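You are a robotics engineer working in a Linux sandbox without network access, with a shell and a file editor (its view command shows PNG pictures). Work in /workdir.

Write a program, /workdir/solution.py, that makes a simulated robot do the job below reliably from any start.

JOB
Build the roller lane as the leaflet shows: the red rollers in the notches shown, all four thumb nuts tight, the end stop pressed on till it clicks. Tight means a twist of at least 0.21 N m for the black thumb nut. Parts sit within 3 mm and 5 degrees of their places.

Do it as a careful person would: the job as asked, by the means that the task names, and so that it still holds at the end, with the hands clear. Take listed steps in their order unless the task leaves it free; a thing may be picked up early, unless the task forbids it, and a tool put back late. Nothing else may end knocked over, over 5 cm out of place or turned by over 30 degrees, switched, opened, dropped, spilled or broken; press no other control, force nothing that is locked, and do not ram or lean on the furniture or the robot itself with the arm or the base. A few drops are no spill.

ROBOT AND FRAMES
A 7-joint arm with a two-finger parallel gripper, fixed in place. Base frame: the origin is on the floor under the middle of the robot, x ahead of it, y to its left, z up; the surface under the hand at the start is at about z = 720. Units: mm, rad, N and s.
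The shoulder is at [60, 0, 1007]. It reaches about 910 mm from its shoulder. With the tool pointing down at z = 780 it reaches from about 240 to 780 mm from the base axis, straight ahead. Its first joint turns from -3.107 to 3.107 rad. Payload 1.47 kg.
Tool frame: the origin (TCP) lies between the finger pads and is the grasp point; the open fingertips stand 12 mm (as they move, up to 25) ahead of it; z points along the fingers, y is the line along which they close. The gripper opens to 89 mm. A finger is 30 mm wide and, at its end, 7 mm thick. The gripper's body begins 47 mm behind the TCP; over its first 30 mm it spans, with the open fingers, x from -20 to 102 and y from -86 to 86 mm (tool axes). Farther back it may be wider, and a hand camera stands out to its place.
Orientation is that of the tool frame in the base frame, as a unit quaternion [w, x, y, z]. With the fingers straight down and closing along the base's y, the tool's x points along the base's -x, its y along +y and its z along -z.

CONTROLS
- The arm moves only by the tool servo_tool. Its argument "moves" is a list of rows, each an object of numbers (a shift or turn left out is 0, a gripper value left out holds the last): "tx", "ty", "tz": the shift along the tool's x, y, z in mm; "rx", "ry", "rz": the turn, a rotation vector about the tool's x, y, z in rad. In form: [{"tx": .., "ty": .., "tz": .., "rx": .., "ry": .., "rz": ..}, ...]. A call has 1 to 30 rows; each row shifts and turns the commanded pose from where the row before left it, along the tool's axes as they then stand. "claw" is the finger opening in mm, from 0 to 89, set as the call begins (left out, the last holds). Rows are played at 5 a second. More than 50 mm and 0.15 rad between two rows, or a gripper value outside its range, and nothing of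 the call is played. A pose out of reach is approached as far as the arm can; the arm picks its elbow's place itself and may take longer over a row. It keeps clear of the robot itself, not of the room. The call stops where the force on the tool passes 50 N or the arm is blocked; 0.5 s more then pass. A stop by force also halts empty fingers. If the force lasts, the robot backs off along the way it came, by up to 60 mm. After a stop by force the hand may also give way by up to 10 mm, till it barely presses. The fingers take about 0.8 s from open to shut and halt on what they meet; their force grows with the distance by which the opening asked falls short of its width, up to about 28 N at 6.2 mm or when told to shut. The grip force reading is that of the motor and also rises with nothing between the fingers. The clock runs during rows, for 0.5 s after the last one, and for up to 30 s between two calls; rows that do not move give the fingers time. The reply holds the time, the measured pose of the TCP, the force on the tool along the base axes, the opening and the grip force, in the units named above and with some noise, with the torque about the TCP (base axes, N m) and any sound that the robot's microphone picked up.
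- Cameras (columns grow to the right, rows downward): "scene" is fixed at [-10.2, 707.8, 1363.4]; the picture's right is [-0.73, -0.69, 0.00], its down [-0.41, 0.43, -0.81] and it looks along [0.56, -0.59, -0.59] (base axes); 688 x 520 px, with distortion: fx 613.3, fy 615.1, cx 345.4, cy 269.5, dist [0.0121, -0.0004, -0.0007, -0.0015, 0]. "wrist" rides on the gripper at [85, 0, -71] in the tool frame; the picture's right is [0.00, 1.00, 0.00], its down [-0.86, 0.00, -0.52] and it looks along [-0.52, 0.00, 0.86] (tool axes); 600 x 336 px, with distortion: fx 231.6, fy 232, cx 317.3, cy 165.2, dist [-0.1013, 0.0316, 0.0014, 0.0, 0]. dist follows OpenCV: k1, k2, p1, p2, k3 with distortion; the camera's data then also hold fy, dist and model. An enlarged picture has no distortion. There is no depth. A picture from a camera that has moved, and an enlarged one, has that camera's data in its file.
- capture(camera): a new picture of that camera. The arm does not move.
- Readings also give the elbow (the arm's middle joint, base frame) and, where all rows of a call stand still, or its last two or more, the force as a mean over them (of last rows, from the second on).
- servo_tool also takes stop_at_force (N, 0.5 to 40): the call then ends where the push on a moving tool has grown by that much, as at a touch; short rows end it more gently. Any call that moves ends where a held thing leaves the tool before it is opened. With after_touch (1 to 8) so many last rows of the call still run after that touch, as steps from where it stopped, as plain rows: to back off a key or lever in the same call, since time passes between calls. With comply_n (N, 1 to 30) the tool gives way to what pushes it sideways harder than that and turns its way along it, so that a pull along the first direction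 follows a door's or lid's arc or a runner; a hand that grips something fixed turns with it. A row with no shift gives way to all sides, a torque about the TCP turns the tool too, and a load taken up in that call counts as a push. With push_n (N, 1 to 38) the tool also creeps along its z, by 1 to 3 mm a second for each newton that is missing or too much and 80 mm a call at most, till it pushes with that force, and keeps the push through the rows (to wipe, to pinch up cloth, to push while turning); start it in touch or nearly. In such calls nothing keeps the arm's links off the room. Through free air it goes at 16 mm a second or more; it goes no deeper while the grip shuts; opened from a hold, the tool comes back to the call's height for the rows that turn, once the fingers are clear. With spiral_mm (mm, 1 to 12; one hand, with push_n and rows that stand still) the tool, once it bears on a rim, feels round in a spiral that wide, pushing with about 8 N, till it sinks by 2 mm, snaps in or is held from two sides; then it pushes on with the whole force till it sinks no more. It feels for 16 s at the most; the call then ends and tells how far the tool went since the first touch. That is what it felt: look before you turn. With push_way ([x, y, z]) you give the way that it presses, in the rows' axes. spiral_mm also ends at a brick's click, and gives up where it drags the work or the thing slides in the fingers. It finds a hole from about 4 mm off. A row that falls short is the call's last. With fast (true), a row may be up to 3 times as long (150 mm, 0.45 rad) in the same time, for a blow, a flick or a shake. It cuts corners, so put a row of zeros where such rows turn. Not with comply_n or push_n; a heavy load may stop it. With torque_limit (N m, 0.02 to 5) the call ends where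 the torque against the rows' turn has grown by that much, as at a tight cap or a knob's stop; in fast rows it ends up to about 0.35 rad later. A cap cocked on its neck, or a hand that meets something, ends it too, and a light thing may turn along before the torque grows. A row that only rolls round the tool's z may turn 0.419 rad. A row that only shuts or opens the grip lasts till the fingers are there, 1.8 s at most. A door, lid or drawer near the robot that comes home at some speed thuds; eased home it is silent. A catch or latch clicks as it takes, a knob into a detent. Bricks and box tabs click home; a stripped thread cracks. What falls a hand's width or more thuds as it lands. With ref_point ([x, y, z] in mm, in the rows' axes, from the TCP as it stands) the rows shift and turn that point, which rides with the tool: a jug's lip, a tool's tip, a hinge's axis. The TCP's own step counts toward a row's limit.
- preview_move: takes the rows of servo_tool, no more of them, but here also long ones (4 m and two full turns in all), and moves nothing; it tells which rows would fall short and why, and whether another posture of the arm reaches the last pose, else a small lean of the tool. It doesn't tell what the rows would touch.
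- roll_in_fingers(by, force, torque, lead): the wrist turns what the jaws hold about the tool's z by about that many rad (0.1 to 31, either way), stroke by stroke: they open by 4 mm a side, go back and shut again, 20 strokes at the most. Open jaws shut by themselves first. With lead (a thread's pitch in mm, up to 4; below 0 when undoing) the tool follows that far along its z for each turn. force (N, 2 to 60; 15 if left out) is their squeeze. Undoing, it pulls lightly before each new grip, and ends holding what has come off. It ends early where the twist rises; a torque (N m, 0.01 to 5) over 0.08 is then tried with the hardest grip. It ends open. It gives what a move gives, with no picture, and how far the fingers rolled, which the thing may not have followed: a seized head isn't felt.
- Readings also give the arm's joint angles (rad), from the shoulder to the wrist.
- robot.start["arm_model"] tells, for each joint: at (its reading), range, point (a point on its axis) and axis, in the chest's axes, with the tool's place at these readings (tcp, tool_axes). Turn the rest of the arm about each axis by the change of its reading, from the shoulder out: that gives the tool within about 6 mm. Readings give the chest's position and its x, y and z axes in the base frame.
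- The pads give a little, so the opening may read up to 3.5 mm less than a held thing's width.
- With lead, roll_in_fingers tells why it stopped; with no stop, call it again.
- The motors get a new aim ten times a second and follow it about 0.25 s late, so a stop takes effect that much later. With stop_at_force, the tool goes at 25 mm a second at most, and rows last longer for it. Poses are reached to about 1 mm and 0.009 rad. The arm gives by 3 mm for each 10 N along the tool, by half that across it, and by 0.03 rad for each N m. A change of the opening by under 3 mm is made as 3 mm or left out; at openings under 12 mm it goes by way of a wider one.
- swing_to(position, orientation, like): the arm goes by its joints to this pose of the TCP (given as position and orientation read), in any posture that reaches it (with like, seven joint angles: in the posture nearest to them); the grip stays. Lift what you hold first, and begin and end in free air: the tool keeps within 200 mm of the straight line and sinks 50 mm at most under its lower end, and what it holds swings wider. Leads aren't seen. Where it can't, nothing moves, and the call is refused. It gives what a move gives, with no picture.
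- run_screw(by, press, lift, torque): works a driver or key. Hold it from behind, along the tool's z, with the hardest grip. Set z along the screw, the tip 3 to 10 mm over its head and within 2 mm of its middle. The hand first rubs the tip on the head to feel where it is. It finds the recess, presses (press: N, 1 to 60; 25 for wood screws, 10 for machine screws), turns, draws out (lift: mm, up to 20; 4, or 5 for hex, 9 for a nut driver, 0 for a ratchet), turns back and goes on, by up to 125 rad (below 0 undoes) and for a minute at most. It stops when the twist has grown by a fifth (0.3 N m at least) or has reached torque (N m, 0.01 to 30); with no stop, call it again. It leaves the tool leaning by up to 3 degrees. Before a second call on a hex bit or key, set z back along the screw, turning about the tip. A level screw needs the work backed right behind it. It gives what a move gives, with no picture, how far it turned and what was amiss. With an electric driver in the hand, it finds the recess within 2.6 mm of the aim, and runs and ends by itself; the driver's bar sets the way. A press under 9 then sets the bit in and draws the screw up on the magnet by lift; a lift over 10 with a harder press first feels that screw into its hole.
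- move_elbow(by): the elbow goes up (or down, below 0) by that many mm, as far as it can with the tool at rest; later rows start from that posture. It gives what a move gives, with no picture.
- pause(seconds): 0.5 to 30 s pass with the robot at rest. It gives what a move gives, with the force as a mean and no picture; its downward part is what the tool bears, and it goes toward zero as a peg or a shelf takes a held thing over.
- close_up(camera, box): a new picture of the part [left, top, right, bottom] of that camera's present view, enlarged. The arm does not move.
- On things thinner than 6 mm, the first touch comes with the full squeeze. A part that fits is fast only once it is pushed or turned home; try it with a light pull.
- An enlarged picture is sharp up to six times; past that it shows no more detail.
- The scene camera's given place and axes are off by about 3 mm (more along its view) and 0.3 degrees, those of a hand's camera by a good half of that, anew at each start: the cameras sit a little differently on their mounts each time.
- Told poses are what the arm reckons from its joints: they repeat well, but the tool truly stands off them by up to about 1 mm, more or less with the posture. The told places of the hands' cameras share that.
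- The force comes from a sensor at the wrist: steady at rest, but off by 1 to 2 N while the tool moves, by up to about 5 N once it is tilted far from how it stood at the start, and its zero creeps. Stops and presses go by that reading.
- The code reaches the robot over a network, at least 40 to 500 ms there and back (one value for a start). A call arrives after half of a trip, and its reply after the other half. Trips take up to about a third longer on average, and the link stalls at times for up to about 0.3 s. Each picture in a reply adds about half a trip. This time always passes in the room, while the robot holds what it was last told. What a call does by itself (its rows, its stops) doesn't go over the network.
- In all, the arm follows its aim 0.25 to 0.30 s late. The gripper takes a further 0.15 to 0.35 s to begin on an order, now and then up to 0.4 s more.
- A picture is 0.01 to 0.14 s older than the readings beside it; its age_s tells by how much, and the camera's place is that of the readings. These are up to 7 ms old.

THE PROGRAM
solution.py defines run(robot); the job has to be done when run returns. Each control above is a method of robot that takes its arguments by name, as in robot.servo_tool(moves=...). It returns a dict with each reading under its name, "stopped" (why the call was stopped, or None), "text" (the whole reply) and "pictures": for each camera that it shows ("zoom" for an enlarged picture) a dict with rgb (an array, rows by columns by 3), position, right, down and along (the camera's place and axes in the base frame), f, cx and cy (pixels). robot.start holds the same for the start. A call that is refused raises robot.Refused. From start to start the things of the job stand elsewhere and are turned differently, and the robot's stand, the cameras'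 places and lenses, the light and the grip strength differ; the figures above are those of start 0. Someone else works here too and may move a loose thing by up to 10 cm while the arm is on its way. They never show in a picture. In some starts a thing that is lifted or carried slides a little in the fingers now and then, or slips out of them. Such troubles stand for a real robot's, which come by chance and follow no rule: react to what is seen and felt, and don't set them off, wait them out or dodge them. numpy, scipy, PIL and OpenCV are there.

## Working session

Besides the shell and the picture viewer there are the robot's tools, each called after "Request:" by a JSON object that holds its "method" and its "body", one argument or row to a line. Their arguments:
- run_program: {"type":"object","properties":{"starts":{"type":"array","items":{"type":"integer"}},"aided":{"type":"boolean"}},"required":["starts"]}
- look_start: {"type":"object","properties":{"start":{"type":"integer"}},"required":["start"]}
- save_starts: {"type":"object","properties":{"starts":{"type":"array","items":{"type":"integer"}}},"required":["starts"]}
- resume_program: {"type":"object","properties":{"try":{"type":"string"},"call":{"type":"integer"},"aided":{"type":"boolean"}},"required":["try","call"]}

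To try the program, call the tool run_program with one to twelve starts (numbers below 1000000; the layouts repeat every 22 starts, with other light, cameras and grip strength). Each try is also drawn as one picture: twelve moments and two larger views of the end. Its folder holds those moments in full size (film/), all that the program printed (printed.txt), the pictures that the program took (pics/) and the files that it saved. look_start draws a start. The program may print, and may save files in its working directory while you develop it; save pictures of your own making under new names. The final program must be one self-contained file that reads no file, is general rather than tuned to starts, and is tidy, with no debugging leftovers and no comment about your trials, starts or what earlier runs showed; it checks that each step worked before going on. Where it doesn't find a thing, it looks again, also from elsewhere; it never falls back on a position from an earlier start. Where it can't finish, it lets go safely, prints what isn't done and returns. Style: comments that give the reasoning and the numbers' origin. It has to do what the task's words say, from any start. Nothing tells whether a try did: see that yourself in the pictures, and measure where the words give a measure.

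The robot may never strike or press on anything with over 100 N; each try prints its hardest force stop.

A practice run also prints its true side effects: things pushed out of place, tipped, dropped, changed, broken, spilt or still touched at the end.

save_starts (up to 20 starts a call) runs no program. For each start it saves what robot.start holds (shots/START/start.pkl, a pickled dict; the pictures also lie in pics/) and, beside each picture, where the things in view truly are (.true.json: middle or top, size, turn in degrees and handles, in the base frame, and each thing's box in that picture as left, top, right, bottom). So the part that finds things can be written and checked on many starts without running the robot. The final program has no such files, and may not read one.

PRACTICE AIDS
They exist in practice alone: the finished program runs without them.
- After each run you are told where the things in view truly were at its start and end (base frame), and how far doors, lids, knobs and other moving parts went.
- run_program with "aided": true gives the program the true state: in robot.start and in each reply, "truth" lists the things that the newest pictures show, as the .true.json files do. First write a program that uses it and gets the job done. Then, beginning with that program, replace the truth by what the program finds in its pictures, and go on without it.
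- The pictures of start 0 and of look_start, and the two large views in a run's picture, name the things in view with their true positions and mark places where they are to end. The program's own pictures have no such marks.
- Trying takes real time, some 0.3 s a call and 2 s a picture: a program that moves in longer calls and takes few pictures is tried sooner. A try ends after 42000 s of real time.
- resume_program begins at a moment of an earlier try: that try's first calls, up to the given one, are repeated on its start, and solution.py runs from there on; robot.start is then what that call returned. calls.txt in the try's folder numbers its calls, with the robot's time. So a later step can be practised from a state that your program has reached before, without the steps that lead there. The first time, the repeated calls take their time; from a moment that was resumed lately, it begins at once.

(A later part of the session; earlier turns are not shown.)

Request:
{"method": "run_program", "body": {
  "starts": [0,1,2,3,4,5,6,7,8,9,10,11],
  "aided": true
}}

```text
start 0: the program ran to its end; ended at 58 s after 36 calls; force stops 0; side effects: none; picture: runs/009_start0/film.png
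truly, at the start (base frame, mm): notched rail middle [459.0, 20.0, 740.0], turned -90.0 degrees; yellow guide middle [377.0, 20.0, 734.0], turned -90.0 degrees; notched rail middle [418.0, 20.0, 740.0], turned -90.0 degrees; yellow guide middle [300.0, -44.0, 728.0], turned -92.0 degrees; white roller middle [461.0, 360.0, 738.0], turned -90.0 degrees; red brake roller middle [513.0, -320.0, 738.0], turned -90.0 degrees; white roller middle [357.0, 360.0, 738.0], turned -90.0 degrees; white roller middle [408.0, -357.0, 738.0], turned 99.0 degrees; red brake roller middle [513.0, 360.0, 738.0], turned -90.0 degrees; white roller middle [565.0, -320.0, 738.0], turned -90.0 degrees; white roller middle [298.0, 301.0, 732.0], turned 95.0 degrees; white roller middle [461.0, -320.0, 738.0], turned -90.0 degrees; white roller middle [565.0, 360.0, 738.0], turned -90.0 degrees; white roller middle [357.0, -320.0, 738.0], turned -90.0 degrees; black thumb nut middle [672.0, 302.0, 731.0], turned -114.0 degrees; black thumb nut middle [627.0, 352.0, 734.0], turned -90.0 degrees
truly, at the end (base frame, mm): notched rail middle [459.0, 20.0, 740.0], turned -90.0 degrees; yellow guide middle [377.0, 20.0, 734.0], turned -90.0 degrees; notched rail middle [418.0, 20.0, 740.0], turned -90.0 degrees; yellow guide middle [300.0, -44.0, 728.0], turned -92.0 degrees; white roller middle [461.0, 360.0, 738.0], turned -90.0 degrees; red brake roller middle [513.0, -320.0, 738.0], turned -90.0 degrees; white roller middle [357.0, 360.0, 738.0], turned -90.0 degrees; white roller middle [408.0, -357.0, 738.0], turned 99.0 degrees; red brake roller middle [513.0, 360.0, 738.0], turned -90.0 degrees; white roller middle [565.0, -320.0, 738.0], turned -90.0 degrees; white roller middle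 [298.0, 301.0, 732.0], turned 95.0 degrees; white roller middle [461.0, -320.0, 738.0], turned -90.0 degrees; white roller middle [565.0, 360.0, 738.0], turned -90.0 degrees; white roller middle [357.0, -320.0, 738.0], turned -90.0 degrees; black thumb nut middle [672.0, 302.0, 731.0], turned -114.0 degrees; black thumb nut middle [627.0, 352.0, 734.0], turned -90.0 degrees
[0.318, 0.658, -0.641, 1.632, 0.445, 1.002, 1.107]

start 1: the program ran to its end; ended at 58 s after 34 calls; force stops 0; side effects: none; picture: runs/009_start1/film.png
truly, at the start (base frame, mm): notched rail middle [409.0, -80.0, 740.0], turned -90.0 degrees; yellow guide middle [327.0, -80.0, 734.0], turned -90.0 degrees; notched rail middle [368.0, -80.0, 740.0], turned -90.0 degrees; yellow guide middle [282.0, -105.0, 734.0], turned -93.0 degrees; white roller middle [411.0, 260.0, 738.0], turned -90.0 degrees; red brake roller middle [463.0, -420.0, 738.0], turned -90.0 degrees; white roller middle [307.0, 260.0, 738.0], turned -90.0 degrees; white roller middle [359.0, -420.0, 738.0], turned -90.0 degrees; red brake roller middle [461.0, 414.0, 732.0], turned 18.0 degrees; white roller middle [585.0, -493.0, 738.0], turned -26.0 degrees; white roller middle [359.0, 260.0, 738.0], turned -90.0 degrees; white roller middle [411.0, -420.0, 738.0], turned -90.0 degrees; white roller middle [515.0, 260.0, 738.0], turned -90.0 degrees; white roller middle [307.0, -420.0, 738.0], turned -90.0 degrees; black thumb nut middle [577.0, 192.0, 734.0], turned -90.0 degrees; black thumb nut middle [577.0, 252.0, 734.0], turned -90.0 degrees
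truly, at the end (base frame, mm): notched rail middle [409.0, -80.0, 740.0], turned -90.0 degrees; yellow guide middle [327.0, -80.0, 734.0], turned -90.0 degrees; notched rail middle [368.0, -80.0, 740.0], turned -90.0 degrees; yellow guide middle [282.0, -105.0, 734.0], turned -93.0 degrees; white roller middle [411.0, 260.0, 738.0], turned -90.0 degrees; red brake roller middle [463.0, -420.0, 738.0], turned -90.0 degrees; white roller middle [307.0, 260.0, 738.0], turned -90.0 degrees; white roller middle [359.0, -420.0, 738.0], turned -90.0 degrees; red brake roller middle [461.0, 414.0, 732.0], turned 18.0 degrees; white roller middle [585.0, -493.0, 738.0], turned -26.0 degrees; white roller middle [359.0, 260.0, 738.0], turned -90.0 degrees; white roller middle [411.0, -420.0, 738.0], turned -90.0 degrees; white roller middle [515.0, 260.0, 738.0], turned -90.0 degrees; white roller middle [307.0, -420.0, 738.0], turned -90.0 degrees; black thumb nut middle [577.0, 192.0, 734.0], turned -90.0 degrees; black thumb nut middle [577.0, 252.0, 734.0], turned -90.0 degrees
unreachable [354.4 -80.  732. ]
[0.262, 0.648, -0.782, 1.721, 0.527, 0.997, 0.855]

start 2: the program ran to its end; ended at 61 s after 36 calls; force stops 0; side effects: none; picture: runs/009_start2/film.png
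truly, at the start (base frame, mm): notched rail middle [459.0, 20.0, 740.0], turned -90.0 degrees; yellow guide middle [377.0, 20.0, 734.0], turned -90.0 degrees; notched rail middle [418.0, 20.0, 740.0], turned -90.0 degrees; yellow guide middle [337.0, 20.0, 734.0], turned -90.0 degrees; white roller middle [461.0, 360.0, 738.0], turned -90.0 degrees; red brake roller middle [513.0, -320.0, 738.0], turned -90.0 degrees; white roller middle [329.0, 432.0, 738.0], turned -83.0 degrees; white roller middle [409.0, -320.0, 738.0], turned -90.0 degrees; red brake roller middle [513.0, 360.0, 738.0], turned -90.0 degrees; white roller middle [565.0, -320.0, 738.0], turned -90.0 degrees; white roller middle [384.0, 386.0, 738.0], turned 84.0 degrees; white roller middle [461.0, -320.0, 738.0], turned -90.0 degrees; white roller middle [565.0, 360.0, 738.0], turned -90.0 degrees; white roller middle [357.0, -320.0, 738.0], turned -90.0 degrees; black thumb nut middle [610.0, 293.0, 734.0], turned -155.0 degrees; black thumb nut middle [671.0, 302.0, 731.0], turned -107.0 degrees
truly, at the end (base frame, mm): notched rail middle [459.0, 20.0, 740.0], turned -90.0 degrees; yellow guide middle [377.0, 20.0, 734.0], turned -90.0 degrees; notched rail middle [418.0, 20.0, 740.0], turned -90.0 degrees; yellow guide middle [337.0, 20.0, 734.0], turned -90.0 degrees; white roller middle [461.0, 360.0, 738.0], turned -90.0 degrees; red brake roller middle [513.0, -320.0, 738.0], turned -90.0 degrees; white roller middle [329.0, 432.0, 738.0], turned -83.0 degrees; white roller middle [409.0, -320.0, 738.0], turned -90.0 degrees; red brake roller middle [513.0, 360.0, 738.0], turned -90.0 degrees; white roller middle [565.0, -320.0, 738.0], turned -90.0 degrees; white roller middle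 [384.0, 386.0, 738.0], turned 84.0 degrees; white roller middle [461.0, -320.0, 738.0], turned -90.0 degrees; white roller middle [565.0, 360.0, 738.0], turned -90.0 degrees; white roller middle [357.0, -320.0, 738.0], turned -90.0 degrees; black thumb nut middle [610.0, 293.0, 734.0], turned -155.0 degrees; black thumb nut middle [671.0, 302.0, 731.0], turned -107.0 degrees
[0.314, 0.653, -0.632, 1.634, 0.438, 1.002, 1.112]

start 3: the program ran to its end; ended at 58 s after 34 calls; force stops 0; side effects: none; picture: runs/009_start3/film.png
truly, at the start (base frame, mm): notched rail middle [409.0, 70.0, 740.0], turned -90.0 degrees; yellow guide middle [327.0, 70.0, 734.0], turned -90.0 degrees; notched rail middle [368.0, 70.0, 740.0], turned -90.0 degrees; yellow guide middle [257.0, 23.0, 728.0], turned -89.0 degrees; white roller middle [411.0, 410.0, 738.0], turned -90.0 degrees; red brake roller middle [463.0, -270.0, 738.0], turned -90.0 degrees; white roller middle [310.0, 475.0, 738.0], turned 83.0 degrees; white roller middle [359.0, -270.0, 738.0], turned -90.0 degrees; red brake roller middle [463.0, 410.0, 738.0], turned -90.0 degrees; white roller middle [515.0, -270.0, 738.0], turned -90.0 degrees; white roller middle [359.0, 410.0, 738.0], turned -90.0 degrees; white roller middle [411.0, -270.0, 738.0], turned -90.0 degrees; white roller middle [515.0, 410.0, 738.0], turned -90.0 degrees; white roller middle [282.0, -306.0, 738.0], turned -112.0 degrees; black thumb nut middle [590.0, 408.0, 734.0], turned 119.0 degrees; black thumb nut middle [623.0, 339.0, 728.0], turned -74.0 degrees
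truly, at the end (base frame, mm): notched rail middle [409.0, 70.0, 740.0], turned -90.0 degrees; yellow guide middle [327.0, 70.0, 734.0], turned -90.0 degrees; notched rail middle [368.0, 70.0, 740.0], turned -90.0 degrees; yellow guide middle [257.0, 23.0, 728.0], turned -89.0 degrees; white roller middle [411.0, 410.0, 738.0], turned -90.0 degrees; red brake roller middle [463.0, -270.0, 738.0], turned -90.0 degrees; white roller middle [310.0, 475.0, 738.0], turned 83.0 degrees; white roller middle [359.0, -270.0, 738.0], turned -90.0 degrees; red brake roller middle [463.0, 410.0, 738.0], turned -90.0 degrees; white roller middle [515.0, -270.0, 738.0], turned -90.0 degrees; white roller middle [359.0, 410.0, 738.0], turned -90.0 degrees; white roller middle [411.0, -270.0, 738.0], turned -90.0 degrees; white roller middle [515.0, 410.0, 738.0], turned -90.0 degrees; white roller middle [282.0, -306.0, 738.0], turned -112.0 degrees; black thumb nut middle [590.0, 408.0, 734.0], turned 119.0 degrees; black thumb nut middle [623.0, 339.0, 728.0], turned -74.0 degrees
unreachable [354.4  70.  732. ]
[0.607, 0.527, -0.819, 1.906, 0.482, 0.92, 1.127]

start 4: the program ran to its end; ended at 68 s after 34 calls; force stops 0; side effects: none; picture: runs/009_start4/film.png
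truly, at the start (base frame, mm): notched rail middle [509.0, 70.0, 740.0], turned -90.0 degrees; yellow guide middle [427.0, 70.0, 734.0], turned -90.0 degrees; notched rail middle [468.0, 70.0, 740.0], turned -90.0 degrees; yellow guide middle [387.0, 70.0, 734.0], turned -90.0 degrees; white roller middle [511.0, 410.0, 738.0], turned -90.0 degrees; red brake roller middle [563.0, -270.0, 738.0], turned -90.0 degrees; white roller middle [407.0, 410.0, 738.0], turned -90.0 degrees; white roller middle [459.0, -270.0, 738.0], turned -90.0 degrees; red brake roller middle [562.0, 460.0, 738.0], turned -83.0 degrees; white roller middle [703.0, -318.0, 738.0], turned -4.0 degrees; white roller middle [459.0, 410.0, 738.0], turned -90.0 degrees; white roller middle [511.0, -270.0, 738.0], turned -90.0 degrees; white roller middle [615.0, 410.0, 738.0], turned -90.0 degrees; white roller middle [407.0, -270.0, 738.0], turned -90.0 degrees; black thumb nut middle [697.0, 416.0, 734.0], turned 6.0 degrees; black thumb nut middle [723.0, 374.0, 728.0], turned -179.0 degrees
truly, at the end (base frame, mm): notched rail middle [509.0, 70.0, 740.0], turned -90.0 degrees; yellow guide middle [427.0, 70.0, 734.0], turned -90.0 degrees; notched rail middle [468.0, 70.0, 740.0], turned -90.0 degrees; yellow guide middle [387.0, 70.0, 734.0], turned -90.0 degrees; white roller middle [511.0, 410.0, 738.0], turned -90.0 degrees; red brake roller middle [563.0, -270.0, 738.0], turned -90.0 degrees; white roller middle [407.0, 410.0, 738.0], turned -90.0 degrees; white roller middle [459.0, -270.0, 738.0], turned -90.0 degrees; red brake roller middle [562.0, 460.0, 738.0], turned -83.0 degrees; white roller middle [703.0, -318.0, 738.0], turned -4.0 degrees; white roller middle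 [459.0, 410.0, 738.0], turned -90.0 degrees; white roller middle [511.0, -270.0, 738.0], turned -90.0 degrees; white roller middle [615.0, 410.0, 738.0], turned -90.0 degrees; white roller middle [407.0, -270.0, 738.0], turned -90.0 degrees; black thumb nut middle [697.0, 416.0, 734.0], turned 6.0 degrees; black thumb nut middle [723.0, 374.0, 728.0], turned -179.0 degrees
unreachable [695.4 275.  762. ]
[0.29, 0.78, -0.557, 1.395, 0.433, 1.087, 1.23]

start 5: the program ran to its end; ended at 68 s after 36 calls; force stops 0; side effects: none; picture: runs/009_start5/film.png
truly, at the start (base frame, mm): notched rail middle [509.0, -130.0, 740.0], turned -90.0 degrees; yellow guide middle [427.0, -130.0, 734.0], turned -90.0 degrees; notched rail middle [468.0, -130.0, 740.0], turned -90.0 degrees; yellow guide middle [387.0, -130.0, 734.0], turned -90.0 degrees; white roller middle [511.0, 210.0, 738.0], turned -90.0 degrees; red brake roller middle [563.0, -470.0, 738.0], turned -90.0 degrees; white roller middle [352.0, 230.0, 732.0], turned 91.0 degrees; white roller middle [459.0, -470.0, 738.0], turned -90.0 degrees; red brake roller middle [563.0, 210.0, 738.0], turned -90.0 degrees; white roller middle [684.0, -520.0, 738.0], turned -158.0 degrees; white roller middle [459.0, 210.0, 738.0], turned -90.0 degrees; white roller middle [511.0, -470.0, 738.0], turned -90.0 degrees; white roller middle [615.0, 210.0, 738.0], turned -90.0 degrees; white roller middle [384.0, -504.0, 738.0], turned 93.0 degrees; black thumb nut middle [677.0, 142.0, 734.0], turned -90.0 degrees; black thumb nut middle [677.0, 202.0, 734.0], turned -90.0 degrees
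truly, at the end (base frame, mm): notched rail middle [509.0, -130.0, 740.0], turned -90.0 degrees; yellow guide middle [427.0, -130.0, 734.0], turned -90.0 degrees; notched rail middle [468.0, -130.0, 740.0], turned -90.0 degrees; yellow guide middle [387.0, -130.0, 734.0], turned -90.0 degrees; white roller middle [511.0, 210.0, 738.0], turned -90.0 degrees; red brake roller middle [563.0, -470.0, 738.0], turned -90.0 degrees; white roller middle [352.0, 230.0, 732.0], turned 91.0 degrees; white roller middle [459.0, -470.0, 738.0], turned -90.0 degrees; red brake roller middle [563.0, 210.0, 738.0], turned -90.0 degrees; white roller middle [684.0, -520.0, 738.0], turned -158.0 degrees; white roller middle [459.0, 210.0, 738.0], turned -90.0 degrees; white roller middle [511.0, -470.0, 738.0], turned -90.0 degrees; white roller middle [615.0, 210.0, 738.0], turned -90.0 degrees; white roller middle [384.0, -504.0, 738.0], turned 93.0 degrees; black thumb nut middle [677.0, 142.0, 734.0], turned -90.0 degrees; black thumb nut middle [677.0, 202.0, 734.0], turned -90.0 degrees
[2.386, -1.047, -2.412, 0.995, -0.644, 1.299, 1.438]

start 6: the program ran to its end; ended at 57 s after 36 calls; force stops 0; side effects: none; picture: runs/009_start6/film.png
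truly, at the start (base frame, mm): notched rail middle [459.0, 20.0, 740.0], turned -90.0 degrees; yellow guide middle [377.0, 20.0, 734.0], turned -90.0 degrees; notched rail middle [418.0, 20.0, 740.0], turned -90.0 degrees; yellow guide middle [337.0, 20.0, 734.0], turned -90.0 degrees; white roller middle [461.0, 360.0, 738.0], turned -90.0 degrees; red brake roller middle [513.0, -320.0, 738.0], turned -90.0 degrees; white roller middle [329.0, 395.0, 738.0], turned -61.0 degrees; white roller middle [409.0, -320.0, 738.0], turned -90.0 degrees; red brake roller middle [504.0, 488.0, 732.0], turned -178.0 degrees; white roller middle [635.0, -385.0, 738.0], turned 34.0 degrees; white roller middle [409.0, 360.0, 738.0], turned -90.0 degrees; white roller middle [461.0, -320.0, 738.0], turned -90.0 degrees; white roller middle [565.0, 360.0, 738.0], turned -90.0 degrees; white roller middle [357.0, -320.0, 738.0], turned -90.0 degrees; black thumb nut middle [673.0, 293.0, 731.0], turned -134.0 degrees; black thumb nut middle [627.0, 352.0, 734.0], turned -90.0 degrees
truly, at the end (base frame, mm): notched rail middle [459.0, 20.0, 740.0], turned -90.0 degrees; yellow guide middle [377.0, 20.0, 734.0], turned -90.0 degrees; notched rail middle [418.0, 20.0, 740.0], turned -90.0 degrees; yellow guide middle [337.0, 20.0, 734.0], turned -90.0 degrees; white roller middle [461.0, 360.0, 738.0], turned -90.0 degrees; red brake roller middle [513.0, -320.0, 738.0], turned -90.0 degrees; white roller middle [329.0, 395.0, 738.0], turned -61.0 degrees; white roller middle [409.0, -320.0, 738.0], turned -90.0 degrees; red brake roller middle [504.0, 488.0, 732.0], turned -178.0 degrees; white roller middle [635.0, -385.0, 738.0], turned 34.0 degrees; white roller middle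 [409.0, 360.0, 738.0], turned -90.0 degrees; white roller middle [461.0, -320.0, 738.0], turned -90.0 degrees; white roller middle [565.0, 360.0, 738.0], turned -90.0 degrees; white roller middle [357.0, -320.0, 738.0], turned -90.0 degrees; black thumb nut middle [673.0, 293.0, 731.0], turned -134.0 degrees; black thumb nut middle [627.0, 352.0, 734.0], turned -90.0 degrees
[0.316, 0.656, -0.635, 1.632, 0.44, 1.002, 1.107]

start 7: the program ran to its end; ended at 54 s after 34 calls; force stops 0; side effects: none; picture: runs/009_start7/film.png
truly, at the start (base frame, mm): notched rail middle [409.0, -80.0, 740.0], turned -90.0 degrees; yellow guide middle [327.0, -80.0, 734.0], turned -90.0 degrees; notched rail middle [368.0, -80.0, 740.0], turned -90.0 degrees; yellow guide middle [287.0, -80.0, 734.0], turned -90.0 degrees; white roller middle [411.0, 260.0, 738.0], turned -90.0 degrees; red brake roller middle [463.0, -420.0, 738.0], turned -90.0 degrees; white roller middle [307.0, 260.0, 738.0], turned -90.0 degrees; white roller middle [359.0, -420.0, 738.0], turned -90.0 degrees; red brake roller middle [463.0, 260.0, 738.0], turned -90.0 degrees; white roller middle [515.0, -420.0, 738.0], turned -90.0 degrees; white roller middle [359.0, 260.0, 738.0], turned -90.0 degrees; white roller middle [411.0, -420.0, 738.0], turned -90.0 degrees; white roller middle [515.0, 260.0, 738.0], turned -90.0 degrees; white roller middle [287.0, -492.0, 738.0], turned -80.0 degrees; black thumb nut middle [622.0, 187.0, 731.0], turned -26.0 degrees; black thumb nut middle [577.0, 252.0, 734.0], turned -90.0 degrees
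truly, at the end (base frame, mm): notched rail middle [409.0, -80.0, 740.0], turned -90.0 degrees; yellow guide middle [327.0, -80.0, 734.0], turned -90.0 degrees; notched rail middle [368.0, -80.0, 740.0], turned -90.0 degrees; yellow guide middle [287.0, -80.0, 734.0], turned -90.0 degrees; white roller middle [411.0, 260.0, 738.0], turned -90.0 degrees; white roller middle [307.0, 260.0, 738.0], turned -90.0 degrees; red brake roller middle [463.0, 260.0, 738.0], turned -90.0 degrees; white roller middle [359.0, 260.0, 738.0], turned -90.0 degrees; white roller middle [515.0, 260.0, 738.0], turned -90.0 degrees; white roller middle [287.0, -492.0, 738.0], turned -80.0 degrees; black thumb nut middle [622.0, 187.0, 731.0], turned -26.0 degrees; black thumb nut middle [577.0, 252.0, 734.0], turned -90.0 degrees; black thumb nut middle [649.0, -231.0, 728.0], turned -94.0 degrees; end stop middle [577.0, 312.0, 759.0], turned -90.0 degrees; lane bed middle [524.0, -80.0, 758.0], turned -90.0 degrees; lane kit board middle [442.0, -80.0, 725.0], turned -90.0 degrees
unreachable [354.4 -80.  732. ]
[0.26, 0.644, -0.775, 1.726, 0.524, 0.99, 0.859]

start 8: the program ran to its end; ended at 53 s after 34 calls; force stops 0; side effects: none; picture: runs/009_start8/film.png
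truly, at the start (base frame, mm): notched rail middle [409.0, 20.0, 740.0], turned -90.0 degrees; yellow guide middle [327.0, 20.0, 734.0], turned -90.0 degrees; notched rail middle [368.0, 20.0, 740.0], turned -90.0 degrees; yellow guide middle [287.0, 20.0, 734.0], turned -90.0 degrees; white roller middle [411.0, 360.0, 738.0], turned -90.0 degrees; red brake roller middle [463.0, -320.0, 738.0], turned -90.0 degrees; white roller middle [282.0, 411.0, 738.0], turned 81.0 degrees; white roller middle [359.0, -320.0, 738.0], turned -90.0 degrees; red brake roller middle [463.0, 360.0, 738.0], turned -90.0 degrees; white roller middle [515.0, -320.0, 738.0], turned -90.0 degrees; white roller middle [359.0, 360.0, 738.0], turned -90.0 degrees; white roller middle [411.0, -320.0, 738.0], turned -90.0 degrees; white roller middle [515.0, 360.0, 738.0], turned -90.0 degrees; white roller middle [307.0, -320.0, 738.0], turned -90.0 degrees; black thumb nut middle [570.0, 360.0, 734.0], turned 63.0 degrees; black thumb nut middle [623.0, 372.0, 731.0], turned -14.0 degrees
truly, at the end (base frame, mm): notched rail middle [409.0, 20.0, 740.0], turned -90.0 degrees; yellow guide middle [327.0, 20.0, 734.0], turned -90.0 degrees; notched rail middle [368.0, 20.0, 740.0], turned -90.0 degrees; yellow guide middle [287.0, 20.0, 734.0], turned -90.0 degrees; white roller middle [411.0, 360.0, 738.0], turned -90.0 degrees; red brake roller middle [463.0, -320.0, 738.0], turned -90.0 degrees; white roller middle [282.0, 411.0, 738.0], turned 81.0 degrees; white roller middle [359.0, -320.0, 738.0], turned -90.0 degrees; red brake roller middle [463.0, 360.0, 738.0], turned -90.0 degrees; white roller middle [515.0, -320.0, 738.0], turned -90.0 degrees; white roller middle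 [359.0, 360.0, 738.0], turned -90.0 degrees; white roller middle [411.0, -320.0, 738.0], turned -90.0 degrees; white roller middle [515.0, 360.0, 738.0], turned -90.0 degrees; white roller middle [307.0, -320.0, 738.0], turned -90.0 degrees; black thumb nut middle [570.0, 360.0, 734.0], turned 63.0 degrees; black thumb nut middle [623.0, 372.0, 731.0], turned -14.0 degrees
unreachable [354.4  20.  732. ]
[0.543, 0.578, -0.862, 1.866, 0.529, 0.946, 1.009]

start 9: the program ran to its end; ended at 59 s after 36 calls; force stops 0; side effects: none; picture: runs/009_start9/film.png
truly, at the start (base frame, mm): notched rail middle [509.0, -30.0, 740.0], turned -90.0 degrees; yellow guide middle [427.0, -30.0, 734.0], turned -90.0 degrees; notched rail middle [468.0, -30.0, 740.0], turned -90.0 degrees; yellow guide middle [387.0, -30.0, 734.0], turned -90.0 degrees; white roller middle [511.0, 310.0, 738.0], turned -90.0 degrees; red brake roller middle [563.0, -370.0, 738.0], turned -90.0 degrees; white roller middle [336.0, 302.0, 732.0], turned 96.0 degrees; white roller middle [459.0, -370.0, 738.0], turned -90.0 degrees; red brake roller middle [563.0, 310.0, 738.0], turned -90.0 degrees; white roller middle [615.0, -370.0, 738.0], turned -90.0 degrees; white roller middle [438.0, 407.0, 736.0], turned 119.0 degrees; white roller middle [511.0, -370.0, 738.0], turned -90.0 degrees; white roller middle [615.0, 310.0, 738.0], turned -90.0 degrees; white roller middle [407.0, -370.0, 738.0], turned -90.0 degrees; black thumb nut middle [677.0, 242.0, 734.0], turned -90.0 degrees; black thumb nut middle [709.0, 304.0, 734.0], turned -32.0 degrees
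truly, at the end (base frame, mm): notched rail middle [509.0, -30.0, 740.0], turned -90.0 degrees; yellow guide middle [427.0, -30.0, 734.0], turned -90.0 degrees; notched rail middle [468.0, -30.0, 740.0], turned -90.0 degrees; yellow guide middle [387.0, -30.0, 734.0], turned -90.0 degrees; white roller middle [511.0, 310.0, 738.0], turned -90.0 degrees; white roller middle [336.0, 302.0, 732.0], turned 96.0 degrees; red brake roller middle [563.0, 310.0, 738.0], turned -90.0 degrees; white roller middle [438.0, 407.0, 736.0], turned 119.0 degrees; white roller middle [511.0, -370.0, 738.0], turned -90.0 degrees; white roller middle [615.0, 310.0, 738.0], turned -90.0 degrees; black thumb nut middle [677.0, 242.0, 734.0], turned -90.0 degrees; black thumb nut middle [709.0, 304.0, 734.0], turned -32.0 degrees; black thumb nut middle [747.0, -147.0, 728.0], turned 81.0 degrees; black thumb nut middle [707.0, -360.0, 734.0], turned 92.0 degrees; end stop middle [711.0, 365.0, 738.0], turned -49.0 degrees; lane bed middle [624.0, -30.0, 758.0], turned -90.0 degrees
[0.284, 0.986, -0.902, 1.246, 0.757, 1.253, 0.956]

start 10: the program ran to its end; ended at 54 s after 34 calls; force stops 0; side effects: none; picture: runs/009_start10/film.png
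truly, at the start (base frame, mm): notched rail middle [409.0, 20.0, 740.0], turned -90.0 degrees; yellow guide middle [327.0, 20.0, 734.0], turned -90.0 degrees; notched rail middle [368.0, 20.0, 740.0], turned -90.0 degrees; yellow guide middle [287.0, 20.0, 734.0], turned -90.0 degrees; white roller middle [421.0, 515.0, 732.0], turned 178.0 degrees; red brake roller middle [463.0, -320.0, 738.0], turned -90.0 degrees; white roller middle [307.0, 360.0, 738.0], turned -90.0 degrees; white roller middle [359.0, -320.0, 738.0], turned -90.0 degrees; red brake roller middle [463.0, 360.0, 738.0], turned -90.0 degrees; white roller middle [515.0, -320.0, 738.0], turned -90.0 degrees; white roller middle [359.0, 360.0, 738.0], turned -90.0 degrees; white roller middle [411.0, -320.0, 738.0], turned -90.0 degrees; white roller middle [515.0, 360.0, 738.0], turned -90.0 degrees; white roller middle [307.0, -320.0, 738.0], turned -90.0 degrees; black thumb nut middle [621.0, 291.0, 731.0], turned 76.0 degrees; black thumb nut middle [568.0, 313.0, 734.0], turned -24.0 degrees
truly, at the end (base frame, mm): notched rail middle [409.0, 20.0, 740.0], turned -90.0 degrees; yellow guide middle [327.0, 20.0, 734.0], turned -90.0 degrees; notched rail middle [368.0, 20.0, 740.0], turned -90.0 degrees; yellow guide middle [287.0, 20.0, 734.0], turned -90.0 degrees; white roller middle [421.0, 515.0, 732.0], turned 178.0 degrees; red brake roller middle [463.0, -320.0, 738.0], turned -90.0 degrees; white roller middle [307.0, 360.0, 738.0], turned -90.0 degrees; white roller middle [359.0, -320.0, 738.0], turned -90.0 degrees; red brake roller middle [463.0, 360.0, 738.0], turned -90.0 degrees; white roller middle [515.0, -320.0, 738.0], turned -90.0 degrees; white roller middle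 [359.0, 360.0, 738.0], turned -90.0 degrees; white roller middle [411.0, -320.0, 738.0], turned -90.0 degrees; white roller middle [515.0, 360.0, 738.0], turned -90.0 degrees; white roller middle [307.0, -320.0, 738.0], turned -90.0 degrees; black thumb nut middle [621.0, 291.0, 731.0], turned 76.0 degrees; black thumb nut middle [568.0, 313.0, 734.0], turned -24.0 degrees
unreachable [354.4  20.  732. ]
[0.534, 0.571, -0.852, 1.869, 0.527, 0.939, 1.011]

start 11: the program ran to its end; ended at 58 s after 36 calls; force stops 0; side effects: none; picture: runs/009_start11/film.png
truly, at the start (base frame, mm): notched rail middle [509.0, -30.0, 740.0], turned -90.0 degrees; yellow guide middle [427.0, -30.0, 734.0], turned -90.0 degrees; notched rail middle [468.0, -30.0, 740.0], turned -90.0 degrees; yellow guide middle [387.0, -30.0, 734.0], turned -90.0 degrees; white roller middle [511.0, 310.0, 738.0], turned -90.0 degrees; red brake roller middle [563.0, -370.0, 738.0], turned -90.0 degrees; white roller middle [407.0, 310.0, 738.0], turned -90.0 degrees; white roller middle [459.0, -370.0, 738.0], turned -90.0 degrees; red brake roller middle [563.0, 310.0, 738.0], turned -90.0 degrees; white roller middle [615.0, -370.0, 738.0], turned -90.0 degrees; white roller middle [459.0, 310.0, 738.0], turned -90.0 degrees; white roller middle [511.0, -370.0, 738.0], turned -90.0 degrees; white roller middle [615.0, 310.0, 738.0], turned -90.0 degrees; white roller middle [407.0, -370.0, 738.0], turned -90.0 degrees; black thumb nut middle [694.0, 239.0, 734.0], turned -138.0 degrees; black thumb nut middle [665.0, 294.0, 734.0], turned -126.0 degrees
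truly, at the end (base frame, mm): notched rail middle [509.0, -30.0, 740.0], turned -90.0 degrees; yellow guide middle [427.0, -30.0, 734.0], turned -90.0 degrees; notched rail middle [468.0, -30.0, 740.0], turned -90.0 degrees; yellow guide middle [387.0, -30.0, 734.0], turned -90.0 degrees; white roller middle [511.0, 310.0, 738.0], turned -90.0 degrees; red brake roller middle [563.0, -370.0, 738.0], turned -90.0 degrees; white roller middle [407.0, 310.0, 738.0], turned -90.0 degrees; white roller middle [459.0, -370.0, 738.0], turned -90.0 degrees; red brake roller middle [563.0, 310.0, 738.0], turned -90.0 degrees; white roller middle [615.0, -370.0, 738.0], turned -90.0 degrees; white roller middle [459.0, 310.0, 738.0], turned -90.0 degrees; white roller middle [511.0, -370.0, 738.0], turned -90.0 degrees; white roller middle [615.0, 310.0, 738.0], turned -90.0 degrees; white roller middle [407.0, -370.0, 738.0], turned -90.0 degrees; black thumb nut middle [694.0, 239.0, 734.0], turned -138.0 degrees; black thumb nut middle [665.0, 294.0, 734.0], turned -126.0 degrees
[0.291, 0.991, -0.918, 1.246, 0.771, 1.26, 0.948]
```

```bash
cd /workdir && ls && ls src runs | head -80 && cat src/10_head.py
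```

```text
ba0.py
build.py
dev_collect.py
dev_log.py
lastrun.sh
lib0.py
lib1.py
m2.py
mont.py
pics
prog.py
runs
shots
showp.py
solution.py
src
start0
truth.py
v
runs:
002_start0
003_start0
004_start0
005_start0
006_start0
007_start0
008_start0
009_start0
009_start1
009_start10
009_start11
009_start2
009_start3
009_start4
009_start5
009_start6
009_start7
009_start8
009_start9

src:
10_head.py
20_view.py
40_arm.py
"""Builds the roller lane as its leaflet shows.

Every part is found in the wrist camera's pictures by fitting its outline, picked up, measured
again in the fingers and set into the lane under a force guard. The base plate lies loose, so
it is measured anew as the work goes on. Units: mm, rad, N. Poses are 4 x 4 matrices.
"""
import itertools

import cv2
import numpy as np
from scipy import ndimage
from scipy.spatial.transform import Rotation

# ---------------------------------------------------------------------------------------------
# The kit. Sizes are triangulated from close-ups. The lane's frame has its origin in the middle
# of the plate's top, x along the arrow and z up; a part's frame is in the middle of its box.
# ---------------------------------------------------------------------------------------------
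TABLE = 720.0                       # from the task; refined when the plate is measured
MAT, PLATE = 6.0, 6.0               # thickness of the mat, and of the plate that lies on it
PLATE_HALF = (225.0, 81.5)
ARROW = [(100, 0), (60, 25), (60, 8.75), (-100, 8.75), (-100, -8.75), (60, -8.75), (60, -25)]
STUD_X, STUD_Y, STUD_TOP = 205.0, 71.0, 58.0
TAB_X, TAB_HALF, TAB_SHOULDER, TAB_TOP = 205.0, (5.8, 11.7), 16.4, 18.4
NOTCHES = 171.0 - 38.0 * np.arange(10)      # counted from the end stop
NOTCH_MOUTH = 5.3                   # half the width of a notch at its chamfered top
AXLE_Z = 23.0                       # a seated roller's axis over the plate
HOLE = 4.0                          # radius of the bars' holes; a stud's is 3
SLEEVE, CAP, PIN = 59.5, 9.7, 3.0   # a roller's half length without pins; cap and pin radius
HALF = {'rail': (220.0, 8.0, 14.0), 'guide': (220.0, 8.0, 8.0), 'white': (77.0, 12.0, 12.0),
        'red': (77.0, 12.0, 12.0), 'nut': (14.0, 14.0, 8.0), 'stop': (12.0, 28.0, 32.0)}
NUT_HEAD = (-3.0, 8.0)              # the knurled head's extent along the nut's axis
BARS, ROLLERS = ('rail', 'guide'), ('white', 'red')
NAMES = {'rail': 'notched rail', 'guide': 'yellow guide', 'white': 'white roller',
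         'red': 'red roller', 'nut': 'thumb nut', 'stop': 'end stop'}

UP = np.array([0.0, 0.0, 1.0])


class Setback(Exception):
    """A step did not work, but may be tried again."""


class Dropped(Setback):
    """The held part has left the fingers."""


class Part:
    """A loose part: its kind, its pose, and the share of its outline that was seen there."""

    def __init__(self, kind, where, quality=0.0):
        self.kind, self.pose, self.quality = kind, where, quality

    @property
    def middle(self):
        return self.pose[:3, 3]


# ---------------------------------------------------------------------------------------------
# Geometry
# ---------------------------------------------------------------------------------------------
def turn(*vector):
    """The rotation matrix of a rotation vector."""
    return Rotation.from_rotvec(np.ravel(vector)).as_matrix()


def turn_vector(rotation):
    return Rotation.from_matrix(rotation).as_rotvec()


def turn_onto(a, b):
    """The smallest rotation that takes the unit vector a to b."""
    axis = np.cross(a, b)
    return turn(unit(axis) * np.arctan2(np.linalg.norm(axis), a @ b))


def unit(vector):
    return vector / (np.linalg.norm(vector, axis=-1, keepdims=True) + 1e-12)


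def wrap(angle):
    return (angle + np.pi) % (2 * np.pi) - np.pi


def heading(vector):
    return np.arctan2(vector[1], vector[0])


def pose(position=(0, 0, 0), rotation=np.eye(3)):
    result = np.eye(4)
    result[:3, :3], result[:3, 3] = rotation, position
    return result


def inverse(where):
    return pose(-where[:3, :3].T @ where[:3, 3], where[:3, :3].T)


def carry(where, points):
    """Points given in the frame `where`, in its parent frame."""
    return np.asarray(points, float) @ where[:3, :3].T + where[:3, 3]


def shifted(where, shift):
    return pose(where[:3, 3] + shift, where[:3, :3])


def raised(where, height):
    return shifted(where, UP * height)


def box_points(low, high, spacing):
    """A grid of points on the faces of a box."""
    axes = [np.linspace(a, b, int(np.ceil(abs(b - a) / spacing)) + 1) for a, b in zip(low, high)]
    grid = np.array(list(itertools.product(*axes)))
    return grid[((grid == low) | (grid == high)).any(axis=1)]


# ---------------------------------------------------------------------------------------------
# The hand's shape in the tool frame, measured in the scene camera's pictures
# ---------------------------------------------------------------------------------------------
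def tip_reach(opening):
    """How far the fingertips stand ahead of the TCP (found by touching a flat top)."""
    return float(np.interp(opening, (0, 16, 28, 35, 50, 70, 89),
                           (24.6, 25.2, 25.0, 24.6, 22.8, 18.8, 12.3)))


def hand_pieces(opening):
    """The hand as convex pieces, each a set of points; the fingers' pieces come first."""
    tip, pad = tip_reach(opening), opening / 2
    link = np.linspace((0, pad + 10, tip - 42), (0, pad + 42, tip - 66), 7)
    finger = [box_points((-15, pad, tip - 40), (15, pad + 7, tip), 5),
              box_points((-9, pad + 7, tip - 40), (9, pad + 12.5, tip - 9), 6),
              box_points((-14, pad - 2, tip - 66), (14, pad + 14, tip - 42), 14),
              (link[:, None] + box_points((-11, -6, -6), (11, 6, 6), 22)).reshape(-1, 3)]
    return finger + [piece * (1, -1, 1) for piece in finger] + [
        box_points((-25, -50, -100), (25, 50, -47), 17),        # body
        box_points((-42, -52, -230), (42, 52, -100), 28),       # upper body and wrist
        box_points((64, -13, -98), (100, 13, -62), 12),         # camera
        box_points((-62, -17, -112), (-36, 17, -72), 14)]       # box on the hand's back
```

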